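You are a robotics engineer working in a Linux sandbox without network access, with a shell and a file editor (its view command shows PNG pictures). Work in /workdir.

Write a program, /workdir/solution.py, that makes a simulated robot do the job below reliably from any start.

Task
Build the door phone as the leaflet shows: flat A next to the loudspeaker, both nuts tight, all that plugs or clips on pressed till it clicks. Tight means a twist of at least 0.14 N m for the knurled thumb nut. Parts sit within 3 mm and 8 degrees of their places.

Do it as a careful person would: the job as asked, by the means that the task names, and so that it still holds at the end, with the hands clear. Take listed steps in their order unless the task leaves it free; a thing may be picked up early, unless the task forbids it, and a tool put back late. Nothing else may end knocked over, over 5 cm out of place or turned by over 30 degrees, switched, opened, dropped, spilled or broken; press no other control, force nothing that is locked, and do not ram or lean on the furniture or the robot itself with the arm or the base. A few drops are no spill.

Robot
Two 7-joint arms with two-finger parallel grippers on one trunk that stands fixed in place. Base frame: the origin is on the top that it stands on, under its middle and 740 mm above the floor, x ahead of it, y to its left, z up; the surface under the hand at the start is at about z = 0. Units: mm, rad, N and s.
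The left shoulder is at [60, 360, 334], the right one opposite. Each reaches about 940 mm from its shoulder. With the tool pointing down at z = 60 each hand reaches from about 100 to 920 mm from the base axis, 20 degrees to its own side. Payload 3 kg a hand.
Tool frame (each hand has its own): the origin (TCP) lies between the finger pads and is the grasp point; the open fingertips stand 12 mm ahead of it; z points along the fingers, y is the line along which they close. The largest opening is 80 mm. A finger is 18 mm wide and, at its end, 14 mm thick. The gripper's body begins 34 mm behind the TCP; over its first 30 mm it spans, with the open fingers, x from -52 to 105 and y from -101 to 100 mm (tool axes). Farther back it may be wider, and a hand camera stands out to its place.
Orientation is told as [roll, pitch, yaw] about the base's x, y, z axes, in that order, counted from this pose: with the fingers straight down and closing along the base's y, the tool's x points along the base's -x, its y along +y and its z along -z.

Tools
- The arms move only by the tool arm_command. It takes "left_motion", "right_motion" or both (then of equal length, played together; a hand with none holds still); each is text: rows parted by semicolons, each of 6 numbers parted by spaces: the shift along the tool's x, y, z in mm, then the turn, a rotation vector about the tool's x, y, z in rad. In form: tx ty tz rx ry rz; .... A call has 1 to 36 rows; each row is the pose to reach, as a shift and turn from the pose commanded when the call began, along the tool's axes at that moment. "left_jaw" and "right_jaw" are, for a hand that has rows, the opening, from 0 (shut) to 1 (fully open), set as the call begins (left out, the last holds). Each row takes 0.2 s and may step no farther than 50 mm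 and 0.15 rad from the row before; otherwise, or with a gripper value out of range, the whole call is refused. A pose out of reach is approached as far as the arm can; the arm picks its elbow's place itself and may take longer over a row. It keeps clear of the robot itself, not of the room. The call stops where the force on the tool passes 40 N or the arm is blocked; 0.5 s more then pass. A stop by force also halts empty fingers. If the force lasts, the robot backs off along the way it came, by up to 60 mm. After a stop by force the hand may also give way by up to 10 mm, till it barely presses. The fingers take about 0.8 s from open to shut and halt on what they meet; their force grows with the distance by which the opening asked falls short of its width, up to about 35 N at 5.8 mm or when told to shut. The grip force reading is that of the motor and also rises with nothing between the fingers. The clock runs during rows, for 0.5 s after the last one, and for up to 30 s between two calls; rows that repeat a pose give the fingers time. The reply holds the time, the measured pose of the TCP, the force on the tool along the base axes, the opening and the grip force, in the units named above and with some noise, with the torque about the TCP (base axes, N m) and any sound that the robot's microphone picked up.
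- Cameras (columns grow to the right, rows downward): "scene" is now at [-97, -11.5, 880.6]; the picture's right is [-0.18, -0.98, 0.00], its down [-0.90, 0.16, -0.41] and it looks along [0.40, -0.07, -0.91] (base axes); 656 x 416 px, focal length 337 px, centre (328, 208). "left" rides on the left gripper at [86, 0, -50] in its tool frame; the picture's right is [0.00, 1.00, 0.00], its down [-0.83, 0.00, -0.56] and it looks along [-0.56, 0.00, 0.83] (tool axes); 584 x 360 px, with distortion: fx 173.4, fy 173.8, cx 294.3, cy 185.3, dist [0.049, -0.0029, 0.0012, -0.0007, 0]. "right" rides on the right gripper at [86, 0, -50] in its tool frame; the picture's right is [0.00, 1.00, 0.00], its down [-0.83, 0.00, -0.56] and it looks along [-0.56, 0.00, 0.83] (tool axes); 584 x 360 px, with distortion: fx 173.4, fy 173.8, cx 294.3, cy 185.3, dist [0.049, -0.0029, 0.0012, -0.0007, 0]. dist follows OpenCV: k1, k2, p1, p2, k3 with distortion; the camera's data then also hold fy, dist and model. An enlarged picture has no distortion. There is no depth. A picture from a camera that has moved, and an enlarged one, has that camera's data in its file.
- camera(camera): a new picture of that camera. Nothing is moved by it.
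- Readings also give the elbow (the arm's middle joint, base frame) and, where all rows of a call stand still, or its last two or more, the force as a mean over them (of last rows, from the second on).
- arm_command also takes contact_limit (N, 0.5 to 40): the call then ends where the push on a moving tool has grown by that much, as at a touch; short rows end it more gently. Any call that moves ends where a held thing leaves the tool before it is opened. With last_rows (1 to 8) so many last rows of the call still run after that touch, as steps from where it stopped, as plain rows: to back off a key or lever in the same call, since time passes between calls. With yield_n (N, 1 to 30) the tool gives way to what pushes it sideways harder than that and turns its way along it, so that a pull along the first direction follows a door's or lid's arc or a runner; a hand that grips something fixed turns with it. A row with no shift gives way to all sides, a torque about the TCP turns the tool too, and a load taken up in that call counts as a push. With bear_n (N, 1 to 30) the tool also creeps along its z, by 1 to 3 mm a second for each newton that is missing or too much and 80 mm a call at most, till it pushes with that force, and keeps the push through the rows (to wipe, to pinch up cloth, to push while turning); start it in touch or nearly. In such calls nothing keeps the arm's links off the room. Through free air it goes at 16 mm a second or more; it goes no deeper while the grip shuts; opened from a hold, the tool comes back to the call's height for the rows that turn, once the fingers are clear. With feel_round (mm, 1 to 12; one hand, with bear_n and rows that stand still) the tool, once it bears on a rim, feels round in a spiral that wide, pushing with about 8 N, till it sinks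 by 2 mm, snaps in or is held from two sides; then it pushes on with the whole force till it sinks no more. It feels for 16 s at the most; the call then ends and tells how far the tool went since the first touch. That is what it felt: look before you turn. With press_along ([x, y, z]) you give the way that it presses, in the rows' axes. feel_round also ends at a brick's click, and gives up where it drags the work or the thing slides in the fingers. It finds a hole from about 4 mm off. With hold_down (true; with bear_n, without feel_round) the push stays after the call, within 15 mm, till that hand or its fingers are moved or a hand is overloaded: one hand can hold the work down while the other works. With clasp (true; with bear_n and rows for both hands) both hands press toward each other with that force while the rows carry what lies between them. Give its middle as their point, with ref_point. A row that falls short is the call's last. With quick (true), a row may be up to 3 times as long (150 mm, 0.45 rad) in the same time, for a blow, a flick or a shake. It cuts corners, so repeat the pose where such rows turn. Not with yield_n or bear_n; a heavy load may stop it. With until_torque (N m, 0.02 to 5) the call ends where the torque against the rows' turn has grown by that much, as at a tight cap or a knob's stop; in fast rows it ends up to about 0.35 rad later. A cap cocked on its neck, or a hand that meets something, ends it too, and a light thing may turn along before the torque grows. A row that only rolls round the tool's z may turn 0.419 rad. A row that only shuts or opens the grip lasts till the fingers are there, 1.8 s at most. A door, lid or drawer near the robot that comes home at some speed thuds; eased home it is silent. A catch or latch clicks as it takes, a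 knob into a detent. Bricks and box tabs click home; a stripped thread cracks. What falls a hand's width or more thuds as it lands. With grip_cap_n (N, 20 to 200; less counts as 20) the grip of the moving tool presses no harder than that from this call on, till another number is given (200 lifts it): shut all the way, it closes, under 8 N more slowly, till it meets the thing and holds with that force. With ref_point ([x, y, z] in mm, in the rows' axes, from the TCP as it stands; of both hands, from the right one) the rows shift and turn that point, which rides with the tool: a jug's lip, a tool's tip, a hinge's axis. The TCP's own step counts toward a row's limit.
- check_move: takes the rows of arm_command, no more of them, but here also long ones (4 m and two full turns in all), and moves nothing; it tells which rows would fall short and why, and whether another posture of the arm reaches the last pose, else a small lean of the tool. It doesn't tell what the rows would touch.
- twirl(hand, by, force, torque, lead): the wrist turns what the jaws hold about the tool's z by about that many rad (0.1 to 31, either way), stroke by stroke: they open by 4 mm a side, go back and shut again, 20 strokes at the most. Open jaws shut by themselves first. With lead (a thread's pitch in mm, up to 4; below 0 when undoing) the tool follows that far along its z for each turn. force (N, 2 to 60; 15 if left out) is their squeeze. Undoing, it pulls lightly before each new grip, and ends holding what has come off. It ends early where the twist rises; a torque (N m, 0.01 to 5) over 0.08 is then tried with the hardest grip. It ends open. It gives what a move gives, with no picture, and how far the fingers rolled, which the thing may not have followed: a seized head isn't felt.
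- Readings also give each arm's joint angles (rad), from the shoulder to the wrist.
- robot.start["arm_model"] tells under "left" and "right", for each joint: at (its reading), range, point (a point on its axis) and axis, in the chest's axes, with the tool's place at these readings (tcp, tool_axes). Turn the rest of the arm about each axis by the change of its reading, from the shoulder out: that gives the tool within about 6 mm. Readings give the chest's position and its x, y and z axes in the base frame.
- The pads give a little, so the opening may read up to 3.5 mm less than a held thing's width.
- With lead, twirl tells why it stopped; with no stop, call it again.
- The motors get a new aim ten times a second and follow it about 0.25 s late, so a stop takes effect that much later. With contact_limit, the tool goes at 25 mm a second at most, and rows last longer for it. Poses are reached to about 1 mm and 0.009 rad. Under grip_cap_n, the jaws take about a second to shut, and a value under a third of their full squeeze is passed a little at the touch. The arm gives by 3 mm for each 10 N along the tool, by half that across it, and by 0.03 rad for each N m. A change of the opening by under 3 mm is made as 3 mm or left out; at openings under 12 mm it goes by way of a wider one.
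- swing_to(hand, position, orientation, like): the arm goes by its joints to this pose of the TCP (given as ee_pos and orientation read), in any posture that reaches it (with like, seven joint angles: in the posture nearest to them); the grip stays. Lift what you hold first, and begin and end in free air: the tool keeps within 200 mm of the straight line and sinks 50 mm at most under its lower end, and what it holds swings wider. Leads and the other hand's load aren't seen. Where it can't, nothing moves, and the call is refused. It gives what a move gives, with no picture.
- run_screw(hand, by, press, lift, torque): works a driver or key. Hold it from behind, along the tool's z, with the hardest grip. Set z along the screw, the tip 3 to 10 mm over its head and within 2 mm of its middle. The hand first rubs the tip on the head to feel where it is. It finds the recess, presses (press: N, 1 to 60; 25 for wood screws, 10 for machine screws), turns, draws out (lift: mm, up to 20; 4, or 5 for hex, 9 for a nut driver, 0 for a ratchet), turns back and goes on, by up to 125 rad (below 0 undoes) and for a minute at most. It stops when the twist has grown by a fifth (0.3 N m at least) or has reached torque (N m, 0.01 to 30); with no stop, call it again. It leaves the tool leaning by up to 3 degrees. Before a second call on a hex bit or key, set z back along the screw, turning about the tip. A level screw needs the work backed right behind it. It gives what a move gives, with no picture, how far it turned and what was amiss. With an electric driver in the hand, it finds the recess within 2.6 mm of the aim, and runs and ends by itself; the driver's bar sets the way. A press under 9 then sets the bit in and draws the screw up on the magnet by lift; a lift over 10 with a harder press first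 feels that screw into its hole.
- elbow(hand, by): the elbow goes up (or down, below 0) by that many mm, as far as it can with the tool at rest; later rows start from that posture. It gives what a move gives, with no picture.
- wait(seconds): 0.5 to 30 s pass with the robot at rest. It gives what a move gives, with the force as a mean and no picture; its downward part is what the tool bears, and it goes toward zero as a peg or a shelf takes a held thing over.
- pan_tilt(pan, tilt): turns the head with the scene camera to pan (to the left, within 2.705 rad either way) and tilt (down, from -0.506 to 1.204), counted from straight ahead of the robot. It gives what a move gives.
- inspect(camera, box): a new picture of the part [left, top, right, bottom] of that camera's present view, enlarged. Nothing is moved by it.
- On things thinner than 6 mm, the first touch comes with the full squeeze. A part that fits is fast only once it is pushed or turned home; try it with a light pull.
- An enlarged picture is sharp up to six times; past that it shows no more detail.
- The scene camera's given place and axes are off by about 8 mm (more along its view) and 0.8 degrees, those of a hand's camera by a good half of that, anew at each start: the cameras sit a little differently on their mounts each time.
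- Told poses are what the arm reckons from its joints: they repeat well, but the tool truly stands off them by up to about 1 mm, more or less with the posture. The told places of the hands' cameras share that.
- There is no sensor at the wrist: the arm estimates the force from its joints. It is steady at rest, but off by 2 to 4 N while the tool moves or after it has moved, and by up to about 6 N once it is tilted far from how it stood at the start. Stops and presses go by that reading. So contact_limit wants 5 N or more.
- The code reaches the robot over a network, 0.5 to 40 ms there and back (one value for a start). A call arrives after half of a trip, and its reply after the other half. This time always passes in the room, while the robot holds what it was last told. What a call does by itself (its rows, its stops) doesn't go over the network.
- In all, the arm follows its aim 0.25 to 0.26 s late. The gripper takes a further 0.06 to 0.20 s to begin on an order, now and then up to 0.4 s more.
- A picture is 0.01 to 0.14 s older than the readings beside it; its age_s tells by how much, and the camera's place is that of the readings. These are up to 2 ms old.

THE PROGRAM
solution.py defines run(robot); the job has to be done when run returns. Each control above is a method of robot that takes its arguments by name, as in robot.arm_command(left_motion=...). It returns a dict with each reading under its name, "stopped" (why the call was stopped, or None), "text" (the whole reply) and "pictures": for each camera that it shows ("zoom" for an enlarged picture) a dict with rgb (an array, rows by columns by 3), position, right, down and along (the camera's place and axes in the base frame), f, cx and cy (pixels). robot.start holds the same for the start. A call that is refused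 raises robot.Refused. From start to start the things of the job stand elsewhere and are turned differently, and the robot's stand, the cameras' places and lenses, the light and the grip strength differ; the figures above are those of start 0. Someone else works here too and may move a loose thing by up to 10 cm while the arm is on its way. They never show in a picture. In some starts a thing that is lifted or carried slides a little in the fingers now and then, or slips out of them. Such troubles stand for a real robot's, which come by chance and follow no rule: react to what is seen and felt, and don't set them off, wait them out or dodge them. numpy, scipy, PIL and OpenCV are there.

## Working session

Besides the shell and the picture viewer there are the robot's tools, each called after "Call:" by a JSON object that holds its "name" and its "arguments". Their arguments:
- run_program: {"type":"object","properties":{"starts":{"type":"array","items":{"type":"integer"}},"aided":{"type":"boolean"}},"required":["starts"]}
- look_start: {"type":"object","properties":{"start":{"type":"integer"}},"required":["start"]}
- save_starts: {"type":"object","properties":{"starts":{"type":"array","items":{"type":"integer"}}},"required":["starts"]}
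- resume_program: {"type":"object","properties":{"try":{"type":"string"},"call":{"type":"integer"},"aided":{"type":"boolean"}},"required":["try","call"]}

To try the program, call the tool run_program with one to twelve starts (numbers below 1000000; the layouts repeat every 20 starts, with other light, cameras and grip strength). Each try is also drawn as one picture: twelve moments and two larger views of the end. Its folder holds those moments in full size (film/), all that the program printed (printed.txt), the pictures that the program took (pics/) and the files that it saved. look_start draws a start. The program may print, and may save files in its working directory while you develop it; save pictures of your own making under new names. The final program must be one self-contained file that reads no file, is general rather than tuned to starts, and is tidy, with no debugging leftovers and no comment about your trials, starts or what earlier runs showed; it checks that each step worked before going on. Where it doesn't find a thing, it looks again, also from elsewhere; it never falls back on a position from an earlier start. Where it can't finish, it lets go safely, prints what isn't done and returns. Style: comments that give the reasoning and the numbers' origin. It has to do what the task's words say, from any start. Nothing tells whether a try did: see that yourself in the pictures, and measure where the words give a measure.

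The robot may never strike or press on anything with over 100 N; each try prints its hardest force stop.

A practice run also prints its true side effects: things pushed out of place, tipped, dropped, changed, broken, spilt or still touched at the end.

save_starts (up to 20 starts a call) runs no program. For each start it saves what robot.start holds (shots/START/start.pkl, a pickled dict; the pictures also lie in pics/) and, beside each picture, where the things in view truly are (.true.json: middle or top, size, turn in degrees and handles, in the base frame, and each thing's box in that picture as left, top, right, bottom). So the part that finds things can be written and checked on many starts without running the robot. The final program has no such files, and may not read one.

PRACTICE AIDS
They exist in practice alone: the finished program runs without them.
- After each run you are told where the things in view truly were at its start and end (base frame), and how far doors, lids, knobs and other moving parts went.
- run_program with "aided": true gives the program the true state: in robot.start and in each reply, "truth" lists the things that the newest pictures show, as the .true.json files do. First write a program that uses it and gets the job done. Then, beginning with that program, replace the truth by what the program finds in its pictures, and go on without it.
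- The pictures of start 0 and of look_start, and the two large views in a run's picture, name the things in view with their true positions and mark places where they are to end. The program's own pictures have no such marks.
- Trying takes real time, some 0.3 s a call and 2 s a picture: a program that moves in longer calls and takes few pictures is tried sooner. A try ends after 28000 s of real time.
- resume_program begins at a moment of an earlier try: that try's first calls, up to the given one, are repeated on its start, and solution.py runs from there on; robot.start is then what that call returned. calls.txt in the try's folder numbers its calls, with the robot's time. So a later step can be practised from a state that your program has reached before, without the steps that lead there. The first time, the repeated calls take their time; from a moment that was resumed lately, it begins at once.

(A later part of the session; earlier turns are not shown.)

```bash
cd /workdir && cat src/e_arm.py src/f_rig.py
```

```text
# ---------------------------------------------------------------------------
# The arms: joints, bodies, and their distance to things
# ---------------------------------------------------------------------------

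HANDS = {"left": 1, "right": -1}
OTHER = {"left": "right", "right": "left"}
# Link lengths as arm_model gives them, each in the frame of the joint before it.
UPPER_ARM, FOREARM, WRIST = np.array([[82.5, 0, 316], [-82.5, 0, 384], [-88, 0, 207]])
LOWEST = np.array([-2.862, -1.728, -2.862, 0.105, -2.862, -0.576, -3.648])
HIGHEST = np.array([2.862, 1.728, 2.862, 3.037, 2.862, 3.124, 2.077])
FINGERTIP = 12.0  # ahead of the TCP
FULL_OPENING = 80.0
# Ways round: over the parts, ahead and away from the trunk, or back and away from the leaflet.
DETOURS = ([0, 0, 20], [0, 0, 100], [120, 0, 60], [-90, 0, 60], [120, 0, 220], [-120, 0, 180], [240, 0, 150])


def shoulder(hand):
    return np.array([60.0, 360.0 * HANDS[hand], 334.0])


def about(axis, angles):
    """Rotations about y (axis 1) or z (axis 2), one for each angle."""
    i, j = (axis + 1) % 3, (axis + 2) % 3
    result = np.zeros(np.shape(angles) + (3, 3))
    result[..., axis, axis] = 1
    result[..., i, i] = result[..., j, j] = np.cos(angles)
    result[..., j, i] = np.sin(angles)
    result[..., i, j] = -np.sin(angles)
    return result


def wrapped(angle):
    return (angle + np.pi) % (2 * np.pi) - np.pi


def mirrored(hand, joints):
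    """The left arm counts its joints 1, 3, 5 and 7 the other way round."""
    return joints * np.array([-HANDS[hand], 1] * 4)[:7]


def postures(hand, tool, count=72):
    """All joint angles that reach this pose, sampled along the last joint's range."""
    q7 = np.linspace(LOWEST[6], HIGHEST[6], count)
    wrist = tool[:3, :3] @ about(2, HANDS[hand] * q7)
    span = tool[:3, 3] - wrist @ WRIST - shoulder(hand)
    upper, fore = np.linalg.norm(UPPER_ARM), np.linalg.norm(FOREARM)
    stretched = np.arctan2(UPPER_ARM[0], UPPER_ARM[2]) - np.arctan2(FOREARM[0], FOREARM[2])
    found = []
    with np.errstate(invalid="ignore"):
        q4 = stretched + np.arccos(((span ** 2).sum(1) - upper ** 2 - fore ** 2) / (2 * upper * fore))
        in_forearm = about(1, -q4) @ UPPER_ARM + FOREARM
        in_wrist = np.einsum("nji,nj->ni", wrist, span)
        swing = np.arccos(in_forearm[:, 2] / np.hypot(in_wrist[:, 0], in_wrist[:, 2]))
        for side in (1, -1):
            q6 = wrapped(side * swing - np.arctan2(in_wrist[:, 0], in_wrist[:, 2]) - 1.3) + 1.3
            bent = np.einsum("nij,nj->ni", about(1, q6), in_wrist)
            q5 = wrapped(np.arctan2(0, in_forearm[:, 0]) - np.arctan2(bent[:, 1], bent[:, 0]))
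            top = wrist @ about(1, -q6) @ about(2, -q5) @ about(1, -q4)
            for lean in (1, -1):
                found.append(np.c_[np.arctan2(lean * top[:, 1, 2], lean * top[:, 0, 2]),
                                   lean * np.arccos(np.clip(top[:, 2, 2], -1, 1)),
                                   np.arctan2(lean * top[:, 2, 1], -lean * top[:, 2, 0]),
                                   q4, q5, q6, -HANDS[hand] * q7])
        joints = mirrored(hand, np.vstack(found))
        return joints[((joints >= LOWEST) & (joints <= HIGHEST)).all(1)]


def beads(start, end, count, radius):
    """A row of balls, as (x, y, z, radius)."""
    return np.c_[np.linspace(start, end, count), np.full(count, radius)]


def carried(origins, axes, balls):
    """Balls given in a link's frame, for many placings of that link."""
    centres = origins[..., None, :] + balls[..., :3] @ np.swapaxes(axes, -1, -2)
    return np.concatenate([centres, np.broadcast_to(balls[..., 3:], centres.shape[:-1] + (1,))], -1)


# The gripper's body, the block on its back and its camera, as the other hand's camera shows them.
GRIPPER_BODY = np.vstack([beads([x, -91, z], [x, 91, z], 11, 12) for x in (-11, 11) for z in (-46, -85)]
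                         + [beads([-40, y, -58], [-40, y, -74], 2, 14) for y in (-6, 6)]
                         + [beads([88, 0, -67], [88, 0, -67], 1, 21), beads([40, 0, -90], [65, 0, -78], 2, 10)])


# A finger from its tip back to the body, as (z, inner face, outer face, half width); y counts from the pad.
FINGER = ((12, 0, 14, 9), (6, 0, 15, 9), (0, 0, 15, 9), (-6, 0, 15, 9), (-12, 9, 19, 10), (-22, 14, 26, 10),
          (-34, 12, 26, 10))
# Points 3 mm apart on the finger's end, and round each section farther back.
FINGER_POINTS = np.array([[x * half, inner + y * (outer - inner), z, 0] for z, inner, outer, half in FINGER
                          for x in np.linspace(-1, 1, 7 if z == FINGERTIP else 4)
                          for y in np.linspace(0, 1, 6 if z == FINGERTIP else 4)
                          if z == FINGERTIP or abs(x) == 1 or y in (0, 1)])


def finger_balls(opening):
    one = FINGER_POINTS + np.multiply.outer(opening, [[0, 0.5, 0, 0]])
    return np.concatenate([one, one * [1, -1, 1, 1]], -2)


def finger_blocks(opening):
    return [block((2 * half, outer - inner), low, high, (0, side * (opening + inner + outer) / 2))
            for side in (-1, 1) for low, high, inner, outer, half in ((-6, 12, 0, 15, 9), (-34, -6, 4, 26, 10))]


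def finger_shape(opening):
    faces = []
    for side in (-1, 1):
        items = ["dark"]
        for z, inner, outer, half in FINGER[::-1]:
            items += [rect(2 * half, outer - inner, z, (0, side * (opening + inner + outer) / 2)), "dark"]
        faces += sweep(*items)
    return Shape(faces, spacing=50)


def placed_balls(frame, balls):
    return carried(frame[..., :3, 3], frame[..., :3, :3], balls)


def arm_balls(hand, joints):
    """For rows of joint angles: balls round the upper arm, the forearm and the wrist; and the tool."""
    q = mirrored(hand, np.atleast_2d(joints))
    root = np.broadcast_to(shoulder(hand), (len(q), 3))
    turret = about(2, q[:, 0])
    upper = turret @ about(1, q[:, 1]) @ about(2, q[:, 2])
    elbow = root + upper @ UPPER_ARM
    fore = upper @ about(1, q[:, 3])
    pivot = elbow + fore @ FOREARM
    twisted = fore @ about(2, q[:, 4])
    wrist = twisted @ about(1, q[:, 5])
    tools = np.tile(np.eye(4), (len(q), 1, 1))
    tools[:, :3, 3], tools[:, :3, :3] = pivot + wrist @ WRIST, wrist @ about(2, q[:, 6])
    inner = np.concatenate([carried(root, turret, beads([0, -70, 0], [0, 70, 0], 3, 58)),
                            carried(root, upper, beads([0, 0, 70], [0, 0, 210], 3, 58))], 1)
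    middle = np.concatenate([carried(elbow, fore, beads([0, -55, 0], [0, 55, 0], 3, 58)),
                             carried(elbow, fore, beads([-82, 0, 90], [-82, 0, 170], 2, 58)),
                             carried(pivot, twisted, beads([0, 70, -160], [0, 85, -70], 3, 32))], 1)
    outer = np.concatenate([carried(pivot, twisted, beads([0, 0, 0], [0, 75, 0], 2, 52)),
                            carried(pivot, wrist, beads([-88, 0, -10], [-88, 0, 75], 3, 46))], 1)
    return inner, middle, outer, tools


# The camera's pole and the arms' columns; check_move shows that the controller keeps 100 mm from a column's axis.
TRUNK = np.vstack([beads([0, 0, 0], [0, 0, 700], 15, 45)]
                  + [beads([60, 354 * side, 25], [60, 354 * side, 225], 6, 94) for side in HANDS.values()])


def ball_gap(a, b):
    """Least gap between two sets of balls, for each placing."""
    apart = np.linalg.norm(a[..., :, None, :3] - b[..., None, :, :3], axis=-1)
    return (apart - a[..., :, None, 3] - b[..., None, :, 3]).min((-1, -2))


class Blocks:
    """Boxes and cylinders that the robot has to keep off: (frame, size, is round)."""

    def __init__(self, blocks):
        self.blocks = [(inverse(frame), np.divide(size, 2), is_round) for frame, size, is_round in blocks]

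    @staticmethod
    def distance(points, back, half, is_round):
        x, y, z = np.abs(back[:3, :3] @ points.T + back[:3, 3:])
        beyond = np.array([np.hypot(x, y) - half[0], z - half[2]] if is_round else [x - half[0], y - half[1], z - half[2]])
        return np.sqrt((np.maximum(beyond, 0) ** 2).sum(0)) + np.minimum(beyond.max(0), 0)

    def gaps(self, balls, enough=60.0):
        """Each ball's gap to the nearest block; wider gaps than are enough aren't told apart."""
        points = balls[..., :3].reshape(-1, 3)
        low, high = points.min(0), points.max(0)
        middle, span = (low + high) / 2, (high - low) / 2
        reach = enough + balls[..., 3].max()
        least = np.full(len(points), reach)
        for back, half, is_round in self.blocks:
            if (np.abs(place(back, middle)) - np.abs(back[:3, :3]) @ span - half < reach).all():
                least = np.minimum(least, self.distance(points, back, half, is_round))
        return least.reshape(balls.shape[:-1]) - balls[..., 3]

    def gap(self, balls, enough=60.0):
        return self.gaps(balls, enough).min(-1)


def as_balls(points):
    return np.c_[points, np.zeros(len(points))]


def shortfall(value, wanted):
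    """0 from the wanted value on, 1 at nothing."""
    return np.maximum(0, 1 - value / wanted) ** 2


def body_gaps(hand, joints):
    """For rows of joint angles: the arm's balls, its tools, and how far it keeps off the robot itself."""
    inner, middle, outer, tools = arm_balls(hand, joints)
    gripper = placed_balls(tools, np.vstack([GRIPPER_BODY, beads([0, -50, 0], [0, 50, 0], 2, 15)]))
    # The controller stops at about 10 mm by these balls, but at up to 50 mm between wrist and shoulder.
    gaps = np.min([ball_gap(outer, inner) - 35, ball_gap(gripper, inner) - 10,
                   ball_gap(np.concatenate([middle, outer, gripper], 1), TRUNK) - 10], 0)
    return np.concatenate([inner, middle, outer, gripper], 1), tools, gaps


def obstacle(hand, joints):
    """An arm as the other one has to see it: the controller gives its shoulder a wide berth."""
    balls = body_gaps(hand, joints)[0][0]
    balls[:3, 3] += 35
    return balls


def is_regular(joints):
    """The controller gets stuck with the upper arm or forearm rolled over, and in a fully folded arm."""
    return (np.abs(joints[..., [2, 4]]) < 1.9).all(-1) & (joints[..., 3] < 2.93)


def best_posture(hand, tool, room, other_arm, near=None):
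    """The most relaxed posture for this pose, as (cost, joints); the cost is infinite if there is none."""
    joints = postures(hand, tool)
    joints = joints[is_regular(joints)]
    margins = np.minimum(joints - LOWEST, HIGHEST - joints)
    costs = (3 * shortfall(margins, 0.35).sum(1) + 0.3 * joints[:, 2] ** 2 + 0.15 * joints[:, 4] ** 2
             + 6 * np.maximum(joints[:, 3] - 2.45, 0) ** 2 + 3 * shortfall(joints[:, 3], 1.1))
    ranks = costs if near is None else costs + (joints - near) ** 2 @ ([0.1] * 6 + [0.02])
    order, best = np.argsort(ranks), (np.inf, np.inf, None)
    # The easiest few first; where they are hemmed in, the elbow is swung farther out.
    for batch in (order[:3], order[3:36:3]):
        if len(batch) and ranks[batch[0]] < best[0] - 0.2:
            balls, _, gaps = body_gaps(hand, joints[batch])
            links = balls[:, :-len(GRIPPER_BODY) - 2]
            gaps = np.min([gaps, room.gap(links) - 10, ball_gap(balls, other_arm) - 10], 0)
            crowding = np.where(gaps > 0, 2 * shortfall(gaps, 40), np.inf)
            best = min(best, *zip(ranks[batch] + crowding, costs[batch] + crowding, joints[batch]), key=lambda x: x[0])
    return best[1:]


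def route_between(hand, start, end, is_clear, depth):
    """Postures to swing to in turn, or None. A swing that isn't clear is split at a point above its straight line."""
    if is_clear(start, end):
        return [end]
    for detour in DETOURS if depth else ():
        via, goal = (start + end) / 2, arm_balls(hand, [start, end])[3][:, :3, 3].mean(0) + detour
        for _ in range(5):
            tips = arm_balls(hand, via + 0.001 * np.eye(8, 7))[3][:, :3, 3]
            via = via + np.linalg.pinv((tips[:7] - tips[7]).T / 0.001) @ (goal - tips[7])
        if is_regular(via) and body_gaps(hand, via)[2][0] > 5 and ((via > LOWEST + 0.05) & (via < HIGHEST - 0.05)).all():
            first = route_between(hand, start, via, is_clear, depth - 1)
            second = first and route_between(hand, via, end, is_clear, depth - 1)
            if second:
                return first + second
    return None


# ---------------------------------------------------------------------------
# Moving the robot and taking its pictures
# ---------------------------------------------------------------------------

SWING_HEIGHT = 150.0  # a swing may sink by 50 mm, and the tallest part is 61 mm high
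HOVER, STANDOFF = 95.0, 45.0  # from where a hand takes its first and its last look before it grips
STIFFNESS = 3.3  # N for each mm that the arm gives along the tool
FAST, SLOW = 45.0, 3.0  # mm a row; a touch at the slow pace stays far under 100 N
TOUCH = 7.0  # N; the force reading wanders by up to 4 N while the arm moves
PARKED = {hand: pose([360, 400 * side, 600], DOWN) for hand, side in HANDS.items()}


class Trouble(Exception):
    """A step didn't go as planned."""


class Refused(Trouble):
    """The robot turned a call down, and nothing moved."""


class Cramped(Trouble):
    """The fingers have no room beside a part."""


def told_frame(picture):
    axes = np.c_[picture["right"], picture["down"], picture["along"]]
    return pose(picture["position"], Rotation.from_matrix(axes).as_matrix())


def backed_off(tool, distance):
    return shifted(tool, -distance * tool[:3, 2])


def raised(tool, height):
    """The tool drawn back along its fingers to at least that height."""
    return backed_off(tool, max(height - tool[2, 3], 0) / max(-tool[2, 2], 0.6))


class Rig:
    """The robot, with what it last read and what its hands hold."""

    def __init__(self, robot, scene):
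        self.robot, self.scene, self.reading = robot, scene, robot.start
        self.held = None
        self.clicks = 0
        self.lenses = {name: robot.start["pictures"][name] for name in ("scene", *HANDS)}
        self.told_mounts = {hand: inverse(self.tool(hand)) @ told_frame(self.lenses[hand]) for hand in HANDS}
        self.corrections = {hand: np.eye(4) for hand in HANDS}  # of the cameras' mounts, in the tool's frame
        self.gains = {hand: np.ones(3, np.float32) for hand in HANDS}  # of the cameras' red, green and blue

    def call(self, name, **arguments):
        try:
            reply = getattr(self.robot, name)(**arguments)
        except self.robot.Refused as refusal:
            raise Refused(f"the robot refused: {refusal}") from None
        if "left_ee_pos" in reply:
            self.reading = reply
        # A catch snaps as it takes and pops as it lets go.
        heard = "".join(line for line in reply["text"].splitlines() if line.startswith("heard"))
        self.clicks += heard.count("snap") - heard.count("pop")
        return reply

    def tool(self, hand):
        axes = Rotation.from_euler("xyz", self.reading[hand + "_orientation"]).as_matrix() @ DOWN
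        return pose(self.reading[hand + "_ee_pos"], axes)

    def joints(self, hand):
        return np.array(self.reading[hand + "_joint angles"])

    def opening(self, hand):
        return self.reading[hand + "_gripper_width"]

    def force(self, hand):
        return np.array(self.reading[hand + "_wrist_force"])

    def check_hold(self):
        part = self.held
        if part and self.opening(part.hand) < part.width - min(3, part.width / 2):
            self.held, part.frame = None, self.tool(part.hand) @ inverse(part.hold)
            self.scene.lose(part)
            raise Trouble(f"the {part.kind.name} slipped out of the fingers")

    def rows(self, hand, steps, opening=None, **options):
        if opening is not None:
            options[hand + "_jaw"] = float(np.clip(opening / FULL_OPENING, 0, 1))
        options[hand + "_motion"] = ";".join(" ".join(f"{x:.4f}" for x in step) for step in steps)
        reply = self.call("arm_command", **options)
        self.check_hold()
        return reply

    def grip(self, hand, opening):
        """Set the jaws and wait for them."""
        self.rows(hand, np.zeros((3, 6)), opening)

    def slide(self, hand, target, pace=FAST, **options):
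        """Go straight toward a pose; tells whether a force stopped the hand on its way."""
        for _ in range(4):
            way = step_between(self.tool(hand), target)
            count = int(max(np.linalg.norm(way[:3]) / pace, np.linalg.norm(way[3:]) / 0.14)) + 1
            reply = self.rows(hand, [way * (k + 1) / count for k in range(min(count, 36))], **options)
            if reply["stopped"] or count <= 36:
                break
        return bool(reply["stopped"])

    def move(self, hand, target, pace=FAST, **options):
        """Go straight to a pose through free air."""
        for allowed in (0.8, 4):
            if self.slide(hand, target, pace, **options):
                break
            if not differs(self.tool(hand), target, allowed, allowed / 80):
                return
        raise Trouble(f"the {hand} hand didn't get to {target[:3, 3].round()}")

    def feel(self, hand, target, limit=TOUCH):
        """Go slowly toward a pose; tells whether the hand touched something."""
        return self.slide(hand, target, SLOW, contact_limit=limit)

    def creep(self, hand, shift):
        step = np.r_[shift @ self.tool(hand)[:3, :3], 0, 0, 0]
        return self.rows(hand, [step / 2, step, step, step])

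    def press(self, hand, free, force, home):
        """Push down in steps till that force is reached or something clicks; free is the force read before the touch."""
        clicks = self.clicks
        for _ in range(8):
            missing = force - (self.force(hand) - free)[2]
            # Once the hand is well below where it should end, the part is sliding between the pads.
            if missing < 2 or self.clicks > clicks or self.tool(hand)[2, 3] < home[2, 3] - 2:
                return
            if self.creep(hand, -EZ * min(missing / (STIFFNESS + 0.5), 2.5))["stopped"]:
                return

    def ease_off(self, hand, free, direction, clearance=0.0):
        """Take back a push: after a touch the arm's aim lies deeper than the hand, by as much as the arm gives."""
        push = -(self.force(hand) - free) @ direction
        if push > 3 or clearance:
            self.creep(hand, -direction * (max(push, 0) / STIFFNESS + clearance))

    def posture(self, hand, tool, room, near=None, other=None):
        """(cost, joints) for a pose, with the other arm parked unless its joints are given."""
        other_arm = parked_balls(OTHER[hand]) if other is None else obstacle(OTHER[hand], other)
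        return best_posture(hand, tool, room, other_arm, near)

    def load_balls(self, hand):
        """The fingers and what they hold, in the tool's frame."""
        balls = beads([0, -55, 0], [0, 55, 0], 5, 14)
        if self.held and self.held.hand == hand:
            balls = np.vstack([balls, as_balls(place(inverse(self.held.hold), self.held.kind.shape.points[::20]))])
        return balls

    def swing(self, hand, joints):
        """Go to a posture by the joints; tells whether the controller agreed to it."""
        tool = arm_balls(hand, joints)[3][0]
        angles = Rotation.from_matrix(tool[:3, :3] @ DOWN).as_euler("xyz")
        try:
            reply = self.call("swing_to", hand=hand, position=tool[:3, 3].tolist(), orientation=angles.tolist(),
                              like=joints.tolist())
        except Refused:
            return False
        self.check_hold()
        if reply["stopped"]:
            raise Trouble(f"the {hand} arm was stopped in a swing")
        return True

    def go_by_joints(self, hand, joints):
        """Swings keep a wider margin from the robot than rows do, so rows take over where a swing is refused."""
        start = self.joints(hand)
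        for hop in np.linspace(start, joints, int(np.abs(joints - start).max() / 0.6) + 2)[1:]:
            if self.swing(hand, joints):
                return
            if not self.swing(hand, hop):
                self.move(hand, arm_balls(hand, hop)[3][0])

    def travel(self, hand, target, other=None):
        """Up, over by a swing of the joints, and down to a pose in free air."""
        if other is None:
            self.park(OTHER[hand])
        self.swing_over(hand, target, other)

    def swing_over(self, hand, target, other):
        # Parts that weren't seen yet may stand anywhere on the table.
        room, above = Blocks(self.scene.blocks() + [block((4000, 4000), 0, 40)]), raised(target, SWING_HEIGHT)
        if self.tool(hand)[2, 3] < SWING_HEIGHT - 5:
            self.slide(hand, raised(self.tool(hand), SWING_HEIGHT))
        load, other_arm = self.load_balls(hand), obstacle(OTHER[hand], self.joints(OTHER[hand]))
        ends = [self.posture(hand, above, room, near, other)[1] for near in (None, self.joints(hand))]

        def is_clear(start, end):
            balls, tools, own = body_gaps(hand, np.linspace(start, end, 14))
            balls = np.concatenate([balls, placed_balls(tools, load)], 1)
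            gaps = np.min([room.gap(balls), own + 25, ball_gap(balls, other_arm) + 10], 0)
            return gaps.min() > min(30, gaps[0] - 3, gaps[-1] - 3)

        routes = (route_between(hand, self.joints(hand), end, is_clear, depth)
                  for depth in range(3) for end in ends if end is not None)
        route = next(filter(None, routes), None)
        if route is None:
            raise Trouble(f"the {hand} arm finds no way to {target[:3, 3].round()}")
        for joints in route:
            self.go_by_joints(hand, joints)
        if differs(self.tool(hand), target, 8, 0.04):
            self.move(hand, target)

    def park(self, hand):
        if np.linalg.norm(self.tool(hand)[:3, 3] - PARKED[hand][:3, 3]) > 10:
            self.swing_over(hand, PARKED[hand], self.joints(OTHER[hand]))

    def camera_mount(self, hand):
        return self.corrections[hand] @ self.told_mounts[hand]

    def view(self, camera, point, half):
        """An enlarged picture that reaches so many mm above and below that point."""
        lens = self.lenses[camera]
        whole = View(lens, self.tool(camera) @ self.camera_mount(camera) if camera in HANDS else told_frame(lens))
        # Enlarging past six times shows no more.
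        zoom = np.clip(whole.size[1] / (2 * half * whole.scale(point)), 1, 6)
        size = whole.size / zoom
        corner = np.clip(whole.project(point) - size / 2, 0, whole.size - size)
        box = np.round(np.r_[corner, corner + size]).astype(int).tolist()
        picture = self.call("inspect", camera=camera, box=box)["pictures"]["zoom"]
        if camera not in HANDS:
            return View(picture, told_frame(picture))
        tool = self.tool(camera)
        view = View(picture, tool @ self.corrections[camera] @ inverse(tool) @ told_frame(picture))
        view.rgb *= self.gains[camera]
        view.screens = [(finger_shape(self.opening(hand)), self.tool(hand)) for hand in HANDS
                        if np.linalg.norm(self.tool(hand)[:3, 3] - tool[:3, 3]) < 150]
        return view


@functools.lru_cache(maxsize=None)
def parked_balls(hand):
    joints = best_posture(hand, PARKED[hand], Blocks([TABLE]), TRUNK[:1])[1]
    return obstacle(hand, joints)
```

```bash
cd /workdir && cat src/g_setup.py src/i_plan.py
```

```text
# ---------------------------------------------------------------------------
# Finding the chassis and calibrating the hands' cameras on it
# ---------------------------------------------------------------------------


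def yawed(frame, angle):
    return pose(frame[:3, 3], turn(EZ * angle) @ frame[:3, :3])


def levelled(chassis):
    return pose([*chassis[:2, 3], BOARD_TOP], frame_along(EZ, chassis[:3, 1] * [1, 1, 0]))


def track(shape, frame, view, reach, height=0.5):
    """Find a level thing again within so many mm to the side and in height."""
    cell = max(0.65, reach / 45)
    lifts = np.arange(-(height // 2.5), height // 2.5 + 1) * 2.5
    turns = np.arange(-(reach // (4 * cell)), reach // (4 * cell) + 1) * 0.011 * cell
    frames = [shifted(yawed(frame, angle), lift * EZ) for angle in turns for lift in lifts]
    slack = leeway(frame, np.eye(3), [3, 3, height], [0.003 * height, 0.003 * height, 0.02])
    starts = [frame] + [start for _, start in best_placings(shape, view, frames, grid_shifts(reach, 1.25 * cell), 3, cell)]
    return max((fit_edges(shape, start, view, slack) for start in starts), key=lambda fit: fit.found)


def spot(shape, view, guess, reach):
    """The best (score, frame) for a big level thing within reach (x, y) of a guess and turned by up to 17 degrees."""
    found = []
    for x, y in itertools.product(*(np.arange(-extent, extent + 1, 70) for extent in reach)):
        frames = [shifted(yawed(guess, angle), [x, y, 0]) for angle in np.arange(-0.3, 0.31, 0.03)]
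        found += best_placings(shape, view, frames, grid_shifts(36, 2), 1, cell=1.0)
    return max(found, key=lambda item: item[0])


def find_bench(rig):
    """The chassis and the leaflet behind it as the scene camera sees them, good to about 15 mm."""
    scene, ahead = rig.scene, pose([340, 0, BOARD_TOP], turn(-EZ * np.pi / 2))
    for pan in (None, 0.0, 0.4, -0.4):
        if pan is not None:
            rig.call("pan_tilt", pan=pan, tilt=1.1)
            rig.lenses["scene"] = rig.call("camera", camera="scene")["pictures"]["scene"]
        score, chassis = spot(FIXTURE, rig.view("scene", ahead[:3, 3] + 40 * EX, 300), ahead, (140, 210))
        if score > 0.4:
            scene.chassis, behind = chassis, chassis @ pose([0, BOARD_MIDDLE[1] + BOARD_SIZE[1] / 2, -BOARD_TOP])
            view = rig.view("scene", place(behind, [0, 50, 90]), 230)
            score, scene.leaflet = spot(LEAFLET, view, behind, (0, 140))
            if score > 0.3:
                return
    raise Trouble("the chassis or the leaflet isn't in sight")


def aimed(rig, hand, point, distance, axes, angle):
    """The tool's pose that puts the point so far from its camera, at that angle to the fingers."""
    sight = np.array([-np.sin(angle), 0, np.cos(angle)])
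    return pose(point - axes @ (rig.camera_mount(hand)[:3, 3] + distance * sight), axes)


def solve_mounts(rig, sightings):
    """Camera mounts and the chassis' place that best explain all sightings."""
    first = levelled(rig.scene.chassis)

    def unpacked(x):
        mounts = {hand: nudged(rig.told_mounts[hand], step) @ inverse(rig.told_mounts[hand])
                  for hand, step in zip(HANDS, (x[:6], x[6:12]))}
        return mounts, nudged(first, x[12:])

    # A mount is off by about 4 mm and 0.5 degrees; the chassis lies level on the board.
    spread = np.r_[np.tile([4, 4, 4, 0.008, 0.008, 0.008], 2), 30, 30, 0.3, 0.001, 0.001, 0.1]

    def misfit(x):
        corrections, chassis = unpacked(x)
        return np.concatenate([x / spread] + [weight @ step_between(seen, inverse(tool @ corrections[hand]) @ chassis)
                                              for hand, tool, seen, weight in sightings])

    solution = least_squares(misfit, np.zeros(18), x_scale=spread, loss="soft_l1", f_scale=2)
    rig.corrections, rig.scene.chassis = unpacked(solution.x)


def calibrate(rig, hand, sightings):
    """Look at both ends of the chassis, from far and near and from three sides."""
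    scene, good = rig.scene, 0
    room = Blocks(scene.blocks())
    # (distance, angle of sight, turn of the hand, end of the chassis)
    looks = ((300, 0.45, 0, 0), (190, 0.6, 1, 1), (190, 0.6, 0, -1), (280, 0.45, -1, 1), (190, 0.6, -1, -1))
    for distance, angle, side, end in looks:
        options = []
        for along, lean, extra in itertools.product((70, 30, -20), (0, 0.25), (0, 0.35, -0.35)):
            point = place(scene.chassis, [along * end, 0, 16])
            yaw = side * HANDS[hand] * np.pi / 2 + extra
            tool = aimed(rig, hand, point, distance, turn(EZ * yaw) @ turn(EY * lean) @ DOWN, angle)
            cost = rig.posture(hand, tool, room)[0] + (70 - along) / 50 + lean + abs(extra)
            options.append((cost, point, tool))
        cost, point, tool = min(options, key=lambda option: option[0])
        if cost == np.inf:
            continue
        try:
            rig.travel(hand, tool)
        except Trouble:
            continue
        view = rig.view(hand, point, 0.3 * distance)
        fit = track(assembly(scene.seated), scene.chassis, view, *((24, 5) if good else (60, 8)))
        if fit.found > 0.55:
            # The arm itself stands off its told pose by about 0.4 mm and 0.002 rad.
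            doubt = np.linalg.inv(fit.information + 1e-3 * np.eye(6)) + np.diag([0.4] * 3 + [0.002] * 3) ** 2
            tool = rig.tool(hand)
            sightings.append((hand, tool, inverse(tool @ rig.corrections[hand]) @ fit.frame,
                              np.linalg.cholesky(np.linalg.inv(doubt)).T))
            solve_mounts(rig, sightings)
            good += 1
    if good < 3:
        raise Trouble(f"the {hand} camera couldn't be calibrated on the chassis")


def balance(view, chassis):
    """Each camera has its own exposure and cast: bring the board to its usual green, and return the gains for that."""
    shifts = grid_shifts(BOARD_SIZE[0] / 2, 10)
    pixels = view.project(place(chassis, shifts[np.abs(shifts[:, 1]) < BOARD_SIZE[1] / 2] + [*BOARD_MIDDLE, 0]))
    gains = np.float32(BOARD_GREEN) / np.median(view.sample(pixels[None, view.inside(pixels)])[0], 0)
    view.rgb = np.float32(view.rgb * gains)
    return gains


def survey_view(rig, hand, offset):
    """One picture from above of this hand's half of the board, the table round it and the whole chassis."""
    middle = place(rig.scene.chassis, [-190 * HANDS[hand], 40, -BOARD_TOP]) + [*offset, 0]
    axes = turn(EY * 0.35) @ DOWN
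    rig.travel(hand, pose(middle + [0, 45 * HANDS[hand], 400] - axes @ rig.camera_mount(hand)[:3, 3], axes))
    tiles = [rig.view(hand, middle + [dx, dy, 0], 122) for dx in (-115, 105) for dy in (-235, 0, 235)]
    view = mosaic(tiles, middle, (235, 390))
    rig.gains[hand] = rig.gains[hand] * balance(view, rig.scene.chassis)
    return view


def measure_leaflet(rig, hand):
    """Parts may lie close to the leaflet, so its place is taken again, from where this hand made its survey."""
    view = rig.view(hand, place(rig.scene.leaflet, [0, 70, 130]), 260)
    fit = track(LEAFLET, rig.scene.leaflet, view, 30)
    if fit.found > 0.5:
        rig.scene.leaflet = fit.frame


# ---------------------------------------------------------------------------
# Planning: how to take a part so that it can go where it belongs
# ---------------------------------------------------------------------------

SPINS = np.array([pose(axes=axes) for axes in about(2, np.arange(24) * np.pi / 12)])
STEEPEST = np.radians(50)  # lean of the hand; beyond it the gripper's body comes down on the table
LEAST_GAP = 1.2  # mm; the arm and the pictures are good to about 1 mm together
LET_GO = 4.0  # mm by which the jaws open to let go; smaller changes aren't made exactly
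NO_WAY = np.inf, None


@functools.lru_cache(maxsize=None)
def holds(kind):
    """The ways to hold a part, as arrays: the tool in the part's frame, the width, and how poor the hold is.

    A round part's holds may be spun about its axis; they are listed once.
    """
    tools, widths, costs = [], [], []
    sides, depths = np.array(list(itertools.product((0, -3, 3, -6, 6, -8, 8, -10, 10, -11.5, 11.5),
                                                    (6, 7, 8, 8.5, 9.5, 11, 12.5, 14.5, 17, 24)))).T
    for number, ((frame, size, is_round), axis) in enumerate(kind.grips):
        half, by_wall = np.divide(size, 2), is_round and axis == 1
        # A round wall needs 2.5 mm of pad on either side of the line that it touches.
        half[0] = 2.5 if by_wall else half[0]
        face = np.array(list(itertools.product(*([0] if k == axis else np.arange(0.25 - extent, extent, 0.5)
                                                 for k, extent in enumerate(half)))))
        if is_round and not by_wall:
            face = face[np.hypot(face[:, 0], face[:, 1]) < half[0]]
        for closing in np.eye(3)[axis] * ([[1]] if by_wall and not kind.symmetry else [[1], [-1]]):
            for angle in np.arange(1 if is_round and not by_wall else 24) * np.pi / 12:
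                axes = frame_along(turn(closing * angle) @ np.eye(3)[axis - 1], closing)
                x, _, z = (face @ axes).T
                tips = z.min() + depths
                touched = (np.abs(x - sides[:, None]) < 9) & (z < tips[:, None]) & (z > tips[:, None] - 18)
                area = touched.sum(1) / 4
                if by_wall:
                    lines = touched.reshape(len(tips), 10, -1).sum(2) / 2
                    area = np.where(lines.min(1) >= 3, 7 * lines.mean(1), 0)
                for k in np.flatnonzero(area >= 40):
                    tools.append(frame @ pose(axes @ [sides[k], 0, tips[k] - FINGERTIP], axes))
                    widths.append(size[axis])
                    costs.append(3 * shortfall(area[k], 100 if by_wall else 160) + 0.04 * abs(sides[k]) + 0.15 * number)
    tools, widths, costs = np.array(tools), np.array(widths, float), np.array(costs)
    # The fingers may touch nothing of the part but the faces that they take.
    own, deeper = Blocks(kind.blocks), tools @ pose(EZ)
    free = ((own.gap(placed_balls(deeper, finger_balls(widths + 1)), 2) > 0.4)
            & (own.gap(placed_balls(deeper, GRIPPER_BODY), 2) > 1))
    return tools[free], widths[free], costs[free]


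def outline(kind):
    return as_balls(kind.shape.points[::len(kind.shape.points) // 40])


def lean(tools):
    return np.arccos(np.clip(-tools[..., 2, 2], -1, 1))


def spins(kind):
    return SPINS if kind.symmetry == 0 else SPINS[:1]


def spun_toward(kind, frame, direction):
    """A round part's frame, spun so that its x comes nearest to that direction."""
    x, y, _ = direction @ frame[:3, :3]
    return frame @ pose(axes=about(2, np.arctan2(y, x))) if kind.symmetry == 0 else frame


def cheapest(costs, finish, patience=400, floor=0.1):
    """The best (total, result) of finish(k) -> (more cost, result), tried in the order of the costs.

    floor is about the least that finish adds.
    """
    best = NO_WAY
    for k in np.argsort(costs)[:patience]:
        if costs[k] >= best[0] - floor:
            break
        more, result = finish(k)
        best = min(best, (costs[k] + more, result), key=lambda option: option[0])
    return best


def remembered(method):
    """Keeps a planner's answers, for poses that agree to a few millimetres and degrees."""
    @functools.wraps(method)
    def lookup(self, *arguments):
        key = (method, *(tuple(np.round(a[:3] * [9, 9, 9, 0.07] + 0.13).ravel()) if isinstance(a, np.ndarray) else a
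                         for a in arguments))
        if key not in self.answers:
            self.answers[key] = method(self, *arguments)
        return self.answers[key]
    return lookup


@dataclass
class Pick:
    """A way to take a part. tool and hold are the hand's pose in the part's frame, before and after the jaws shut.

    spin is the turn of a round part's frame about its axis that they go with.
    """

    hand: str
    spin: np.ndarray
    tool: np.ndarray
    hold: np.ndarray
    width: float
    opening: float


class Planner:
    """Weighs the ways to get one part to one seat. A cost of 1 is a noticeable drawback."""

    def __init__(self, rig, part, seat):
        self.rig, self.scene, self.part, self.kind, self.seat = rig, rig.scene, part, part.kind, seat
        self.room = Blocks(self.scene.blocks(without=part))
        self.answers = {}

    @remembered
    def reach(self, hand, tool):
        """The cost of swinging to above a pose and coming down to it."""
        above, joints = self.rig.posture(hand, raised(tool, SWING_HEIGHT), self.room)
        if above == np.inf:
            return above
        below, lower = self.rig.posture(hand, tool, self.room, joints)
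        return 0.3 * above + 0.7 * below if below < np.inf and abs(lower[6] - joints[6]) < 1.2 else np.inf

    def crowding(self, tools, openings, least=LEAST_GAP):
        """The cost of how near the gripper comes to things, for many poses at once."""
        gaps = self.room.gap(placed_balls(tools, GRIPPER_BODY), 10) - 2
        for opening in openings:
            near = gaps >= least
            if near.any():
                fingers = finger_balls(np.broadcast_to(opening, len(tools))[near])
                gaps[near] = np.minimum(gaps[near], self.room.gap(placed_balls(tools[near], fingers), 5))
        return np.where(gaps >= least, 1.5 * shortfall(gaps, 4.5), np.inf)

    def placing(self, hand, hold, width, frames, costs=0.0):
        """(cost, frame) of the best of these frames to put the part in."""
        tools = frames @ hold
        costs = costs + np.where(lean(tools) < STEEPEST, 3 * lean(tools) ** 2, np.inf)
        upright = np.isfinite(costs)
        if upright.any():
            # The margin is there for the error of a grip; a hold that has been measured needs less.
            least = LEAST_GAP / 3 if hold is self.part.hold else LEAST_GAP
            costs[upright] += self.crowding(tools[upright], (width, width + LET_GO), least)
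        return cheapest(costs, lambda k: (self.reach(hand, tools[k]), frames[k]), 60)

    def seating(self, hand, hold, width, frame=None):
        # A nut is turned about the tool's own axis.
        if self.kind is NUT and (lean(hold) > 0.06 or np.hypot(*hold[:2, 3]) > 1.5):
            return NO_WAY
        frames = self.scene.seat_frame(self.seat) @ spins(self.kind) if frame is None else frame[None]
        return self.placing(hand, hold, width, frames)

    def clutter(self):
        """All that stands on the table and the board."""
        return Blocks([b for b in self.scene.blocks(without=self.part)[1:] if b[1][:2] != BOARD_SIZE])

    def free_places(self):
        """Frames in which the part lies flat on the board, and costs for little room and odd attitudes."""
        frames, costs = [], []
        for (number, up), yaw in itertools.product(rests_of(self.kind), np.arange(8) * np.pi / 4):
            flat = grounded(self.kind, turn(EZ * yaw) @ shortest_turn(up, EZ))
            # Best is the turn that it has in the phone; a part that lies is best taken with its top away from the robot.
            askew = angle_between(flat[:3, 1 if up[2] else 2], EY)
            for x, y in itertools.product(np.arange(-300, 301, 30), (-62, 30, 70, 100, 130)):
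                frames.append(self.scene.chassis @ shifted(flat, [x, y, 0]))
                costs.append(3 * (number > 0) + 0.6 * askew + abs(x) / 400)
        frames = np.array(frames)
        outlines = placed_balls(frames, outline(self.kind))
        gaps = self.clutter.gap(outlines)
        gaps[~self.scene.level(outlines[..., :3]).all(1) | (gaps < 6)] = -np.inf
        # Where it lies now it has just proved awkward.
        stays = np.linalg.norm(frames[:, :2, 3] - self.part.frame[:2, 3], axis=1) < 40
        costs = costs + 3 * shortfall(gaps, 45) + stays
        return frames[np.isfinite(costs)], costs[np.isfinite(costs)]

    def setting_down(self, hand, hold, width):
        frames, costs = self.free_places
        frames = frames @ inverse(spun_toward(self.kind, np.eye(4), -hold[:3, 2]))
        best = np.argsort(costs + 3 * lean(frames @ hold) ** 2 + 99 * (lean(frames @ hold) > STEEPEST))[:150]
        return self.placing(hand, hold, width, frames[best], costs[best])

    def shoving(self):
        """(cost, (hand, tool, shift)) for sliding the part to a roomier place with the shut fingers."""
        part, options = self.part, []
        points, own = placed_balls(part.frame, outline(self.kind)), Blocks(placed_blocks(part.frame, self.kind.blocks))
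        for yaw, length in itertools.product(np.arange(12) * np.pi / 6, (25, 50)):
            way = turn(EZ * yaw) @ EX
            # Lifted by 3 mm, the part is clear of what it lies on.
            path = points + as_balls(np.outer([0.3, 0.6, 1], length * way) + 3 * EZ)[:, None]
            if self.room.gap(path).min() < 0.5:
                continue
            cost = (3 * shortfall(self.clutter.gap(path[-1]), 45)
                    + np.linalg.norm(part.middle + length * way - self.scene.chassis[:3, 3]) / 60)
            behind = part.middle + way * ((points[:, :3] - part.middle) @ way).min()
            for spin, tilt, back, height in itertools.product(
                    np.arange(4) * np.pi / 2, (0 * EZ, *(turn(EZ * k * np.pi / 2) @ EX * 0.5 for k in range(4))),
                    (13, 19), (3, 8, 13)):
                axes = turn(tilt) @ turn(EZ * (yaw + spin)) @ DOWN
                tip = np.r_[(behind - back * way)[:2], points[:, 2].min() + height]
                tool = pose(tip - FINGERTIP * axes[:, 2], axes)
                if height < np.ptp(points[:, 2]) - 3 and own.gap(placed_balls(tool, finger_balls(0))) > 2:
                    options.append((cost + height / 8 + np.linalg.norm(tilt), tool, length * way))
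        if not options:
            return NO_WAY
        costs, tools, shifts = map(np.array, zip(*options))
        costs += sum(self.crowding(tools + np.array([pose(share * shift) for shift in shifts]) - np.eye(4), (0,))
                     for share in (0, 0.5, 1))
        moves = [(hand, tool, shift) for hand in HANDS for tool, shift in zip(tools, shifts)]
        return cheapest(np.concatenate([costs + self.setbacks(hand, tools) for hand in HANDS]),
                        lambda k: (self.reach(*moves[k][:2]), moves[k]), len(moves))

    @functools.lru_cache(maxsize=2)
    def seatable(self, hand):
        """Straight holds that this hand can seat the part with: tools, widths and costs."""
        tools, widths, costs = holds(self.kind)
        straight = np.flatnonzero((lean(tools) < 0.1) & (np.abs(tools[:, :2, 3]).max(1) < 7))
        costs = np.array([costs[k] + self.seating(hand, tools[k], widths[k])[0] for k in straight])
        good, turns = straight[np.isfinite(costs)], spins(self.kind)[::3]
        return ((turns[:, None] @ tools[good]).reshape(-1, 4, 4), np.tile(widths[good], len(turns)),
                np.tile(costs[np.isfinite(costs)], len(turns)))

    @remembered
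    def meeting(self, giver, offset):
        """(cost, the giver's pose) for a hand-over; offset is the taker's pose in the giver's frame."""
        # Both hands come from above and from their own sides, as far as the angle between them lets them.
        apart = unit(EZ - offset[:3, 2])
        below = unit(EZ + offset[:3, 2] + 0.01 * unit(np.cross(apart, EX + 0.3 * EY)))
        own, across = frame_along(below, apart), frame_along(-EZ, -HANDS[giver] * EY)
        options = [(0.8 * np.abs(turns).sum() + z / 200, pose(place(self.scene.chassis, [x, 30, z]),
                    turn(EZ * turns[0]) @ turn(EY * turns[1]) @ turn(EX * turns[2]) @ across @ own.T))
                   for turns in itertools.product((0, -0.5, 0.5), (0, -0.5, 0.5, -1.2, 1.2), (0, -0.3, 0.3))
                   for x in (-90, 0, 90) for z in (150, 240)]
        return cheapest(np.array([cost for cost, _ in options]),
                        lambda k: (self.pair_cost(giver, options[k][1], options[k][1] @ offset), options[k][1]), 90, 1.0)

    def pair_cost(self, giver, giving, taking):
        tools = np.array([giving, backed_off(giving, HOVER), taking, backed_off(taking, HOVER)])
        if self.room.gap(placed_balls(tools, GRIPPER_BODY)).min() < 30:
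            return np.inf
        first, joints = self.rig.posture(giver, giving, self.room)
        if first == np.inf:
            return first
        # The grippers are checked against each other more finely; here only the arm behind the giver counts.
        arm = obstacle(giver, joints)[:-len(GRIPPER_BODY) - 2]
        return first + max(best_posture(OTHER[giver], tool, self.room, arm)[0] for tool in tools[2:])

    def takers(self, giver, hold, width):
        """The other hand's holds that leave the giver room: costs, picks, and the taker's poses in the giver's frame."""
        taker, least = OTHER[giver], 1.0 if hold is self.part.hold else 2.0
        tools, widths, costs = self.seatable(taker)
        offsets, gaps = inverse(hold) @ tools, np.full(len(tools), np.inf)
        fingers = Blocks(finger_blocks(width) + finger_blocks(width + 2 * LET_GO))
        # Fingers against fingers, the taker's body against the giver's fingers, and all of it against the giver's body.
        for gap in (lambda k: fingers.gap(placed_balls(offsets[k], finger_balls(widths[k])), 6),
                    lambda k: fingers.gap(placed_balls(offsets[k], finger_balls(widths[k] + 10)), 6),
                    lambda k: fingers.gap(placed_balls(offsets[k], GRIPPER_BODY)) - 8,
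                    lambda k: ball_gap(placed_balls(offsets[k], finger_balls(widths[k] + 10)[:, ::8]), GRIPPER_BODY) - 8,
                    lambda k: ball_gap(placed_balls(offsets[k], GRIPPER_BODY), GRIPPER_BODY) - 8):
            left = np.flatnonzero(gaps >= least)
            if len(left):
                gaps[left] = np.minimum(gaps[left], gap(left))
        picks = [Pick(taker, np.eye(4), tool, tool, width, width + 10) for tool, width in zip(tools, widths)]
        return costs + np.where(gaps >= least, 2 * shortfall(gaps, 5), np.inf), picks, offsets

    def handing(self, giver, hold, width):
        """(cost, the giver's pose) for passing the part to the other hand."""
        costs, _, offsets = self.takers(giver, hold, width)
        return cheapest(costs, lambda k: self.meeting(giver, offsets[k]), 10, 2.2)

    def taking(self, giver, hold, width, giving):
        """(cost, the other hand's pick) with the giver at that pose."""
        costs, picks, offsets = self.takers(giver, hold, width)
        return cheapest(costs, lambda k: (self.pair_cost(giver, giving, giving @ offsets[k]), picks[k]), 40)

    def picks(self):
        """Every way to take the part where it lies, the arms aside: costs and (hold's number, spin, tool, opening)."""
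        kind, frame = self.kind, self.part.frame
        tools, widths, costs = holds(kind)
        # Spun so that a round part that lies has holds that close level.
        up = EZ if abs(frame[2, 2]) < 0.99 else self.scene.chassis[:3, 0]
        turns = inverse(frame) @ spun_toward(kind, frame, up) @ spins(kind)
        spin, index = np.nonzero(lean(frame @ turns[:, None] @ tools) < STEEPEST)
        frames, widths = frame @ turns[spin], widths[index]
        costs = costs[index] + 2 * lean(frames @ tools[index]) ** 2
        all_costs, options = [], []
        # The jaws square a part that they meet 5 degrees askew, which may gain room beside the leaflet.
        for roll, spare, drawback in ((0, 12, 0), (0, 7, 0.3), (0, 4.5, 0.9), (-0.09, 9, 1), (0.09, 9, 1)):
            rolled, openings = tools[index] @ pose(axes=turn(EX * roll)), np.minimum(widths + spare, FULL_OPENING)
            for batch in np.array_split(np.arange(len(index)), len(index) // 400 + 1):
                if len(batch):
                    crowding = self.crowding(frames[batch] @ rolled[batch], (openings[batch], widths[batch]))
                    for k, cost in zip(batch[np.isfinite(crowding)], crowding[np.isfinite(crowding)]):
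                        all_costs.append(costs[k] + cost + drawback)
                        options.append((index[k], turns[spin[k]], rolled[k], openings[k]))
        return np.array(all_costs), options

    def setbacks(self, hand, tools):
        """The cost of being like picks that failed: within about 25 mm and 25 degrees, the more so with the same hand."""
        return sum((1 + (hand == other)) * np.exp(-(((tools - failed)[:, :3] / [0.6, 0.6, 0.6, 25]) ** 2).sum((1, 2)))
                   for other, failed in self.scene.failed)

    @remembered
    def onward(self, way, hand, index):
        """The cost of going on in that way with one of the listed holds."""
        tools, widths, _ = holds(self.kind)
        return way(hand, tools[index], widths[index])[0]

    def pick(self, only_to_move=False):
        """The best pick: one that can be seated at once, else one to hand over, else one to put it elsewhere."""
        self.room = Blocks(self.scene.blocks(without=self.part))
        costs, options = self.picks()
        if not options:
            return None
        listed, widths, _ = holds(self.kind)
        tools = self.part.frame @ np.array([spin @ tool for _, spin, tool, _ in options])
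        # A hand that is there already saves a swing, the more so if it needn't turn.
        near = {hand: np.linalg.norm(self.rig.tool(hand)[:3, 3] - self.part.middle) < 220 for hand in HANDS}
        turns = {hand: np.linalg.norm(tools[:, :3, :3] - self.rig.tool(hand)[:3, :3], axis=(1, 2)) for hand in HANDS}
        costs = np.concatenate([costs + (0.15 * turns[hand] if near[hand] else 0.6) + self.setbacks(hand, tools)
                                for hand in HANDS])
        best = NO_WAY
        ways = (self.seating, 0, 0.2), (self.handing, 1, 3.5), (self.setting_down, 8, 0.6)
        for way, extra, floor in ways[2 * only_to_move:]:
            def finish(k):
                hand, (index, spin, tool, opening) = list(HANDS)[k // len(options)], options[k % len(options)]
                # Holds from above are seated, holds from the side or from below handed over.
                if way == (self.seating if lean(listed[index]) > STEEPEST else self.handing):
                    return NO_WAY
                cost = self.reach(hand, tools[k % len(options)])
                cost += self.onward(way, hand, index) if cost < np.inf else 0
                return cost, Pick(hand, spin, tool, listed[index], widths[index], opening)
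            if best[0] > extra + floor:
                best = min(best, cheapest(costs + extra, finish, len(costs), floor), key=lambda option: option[0])
        return best[1]
```

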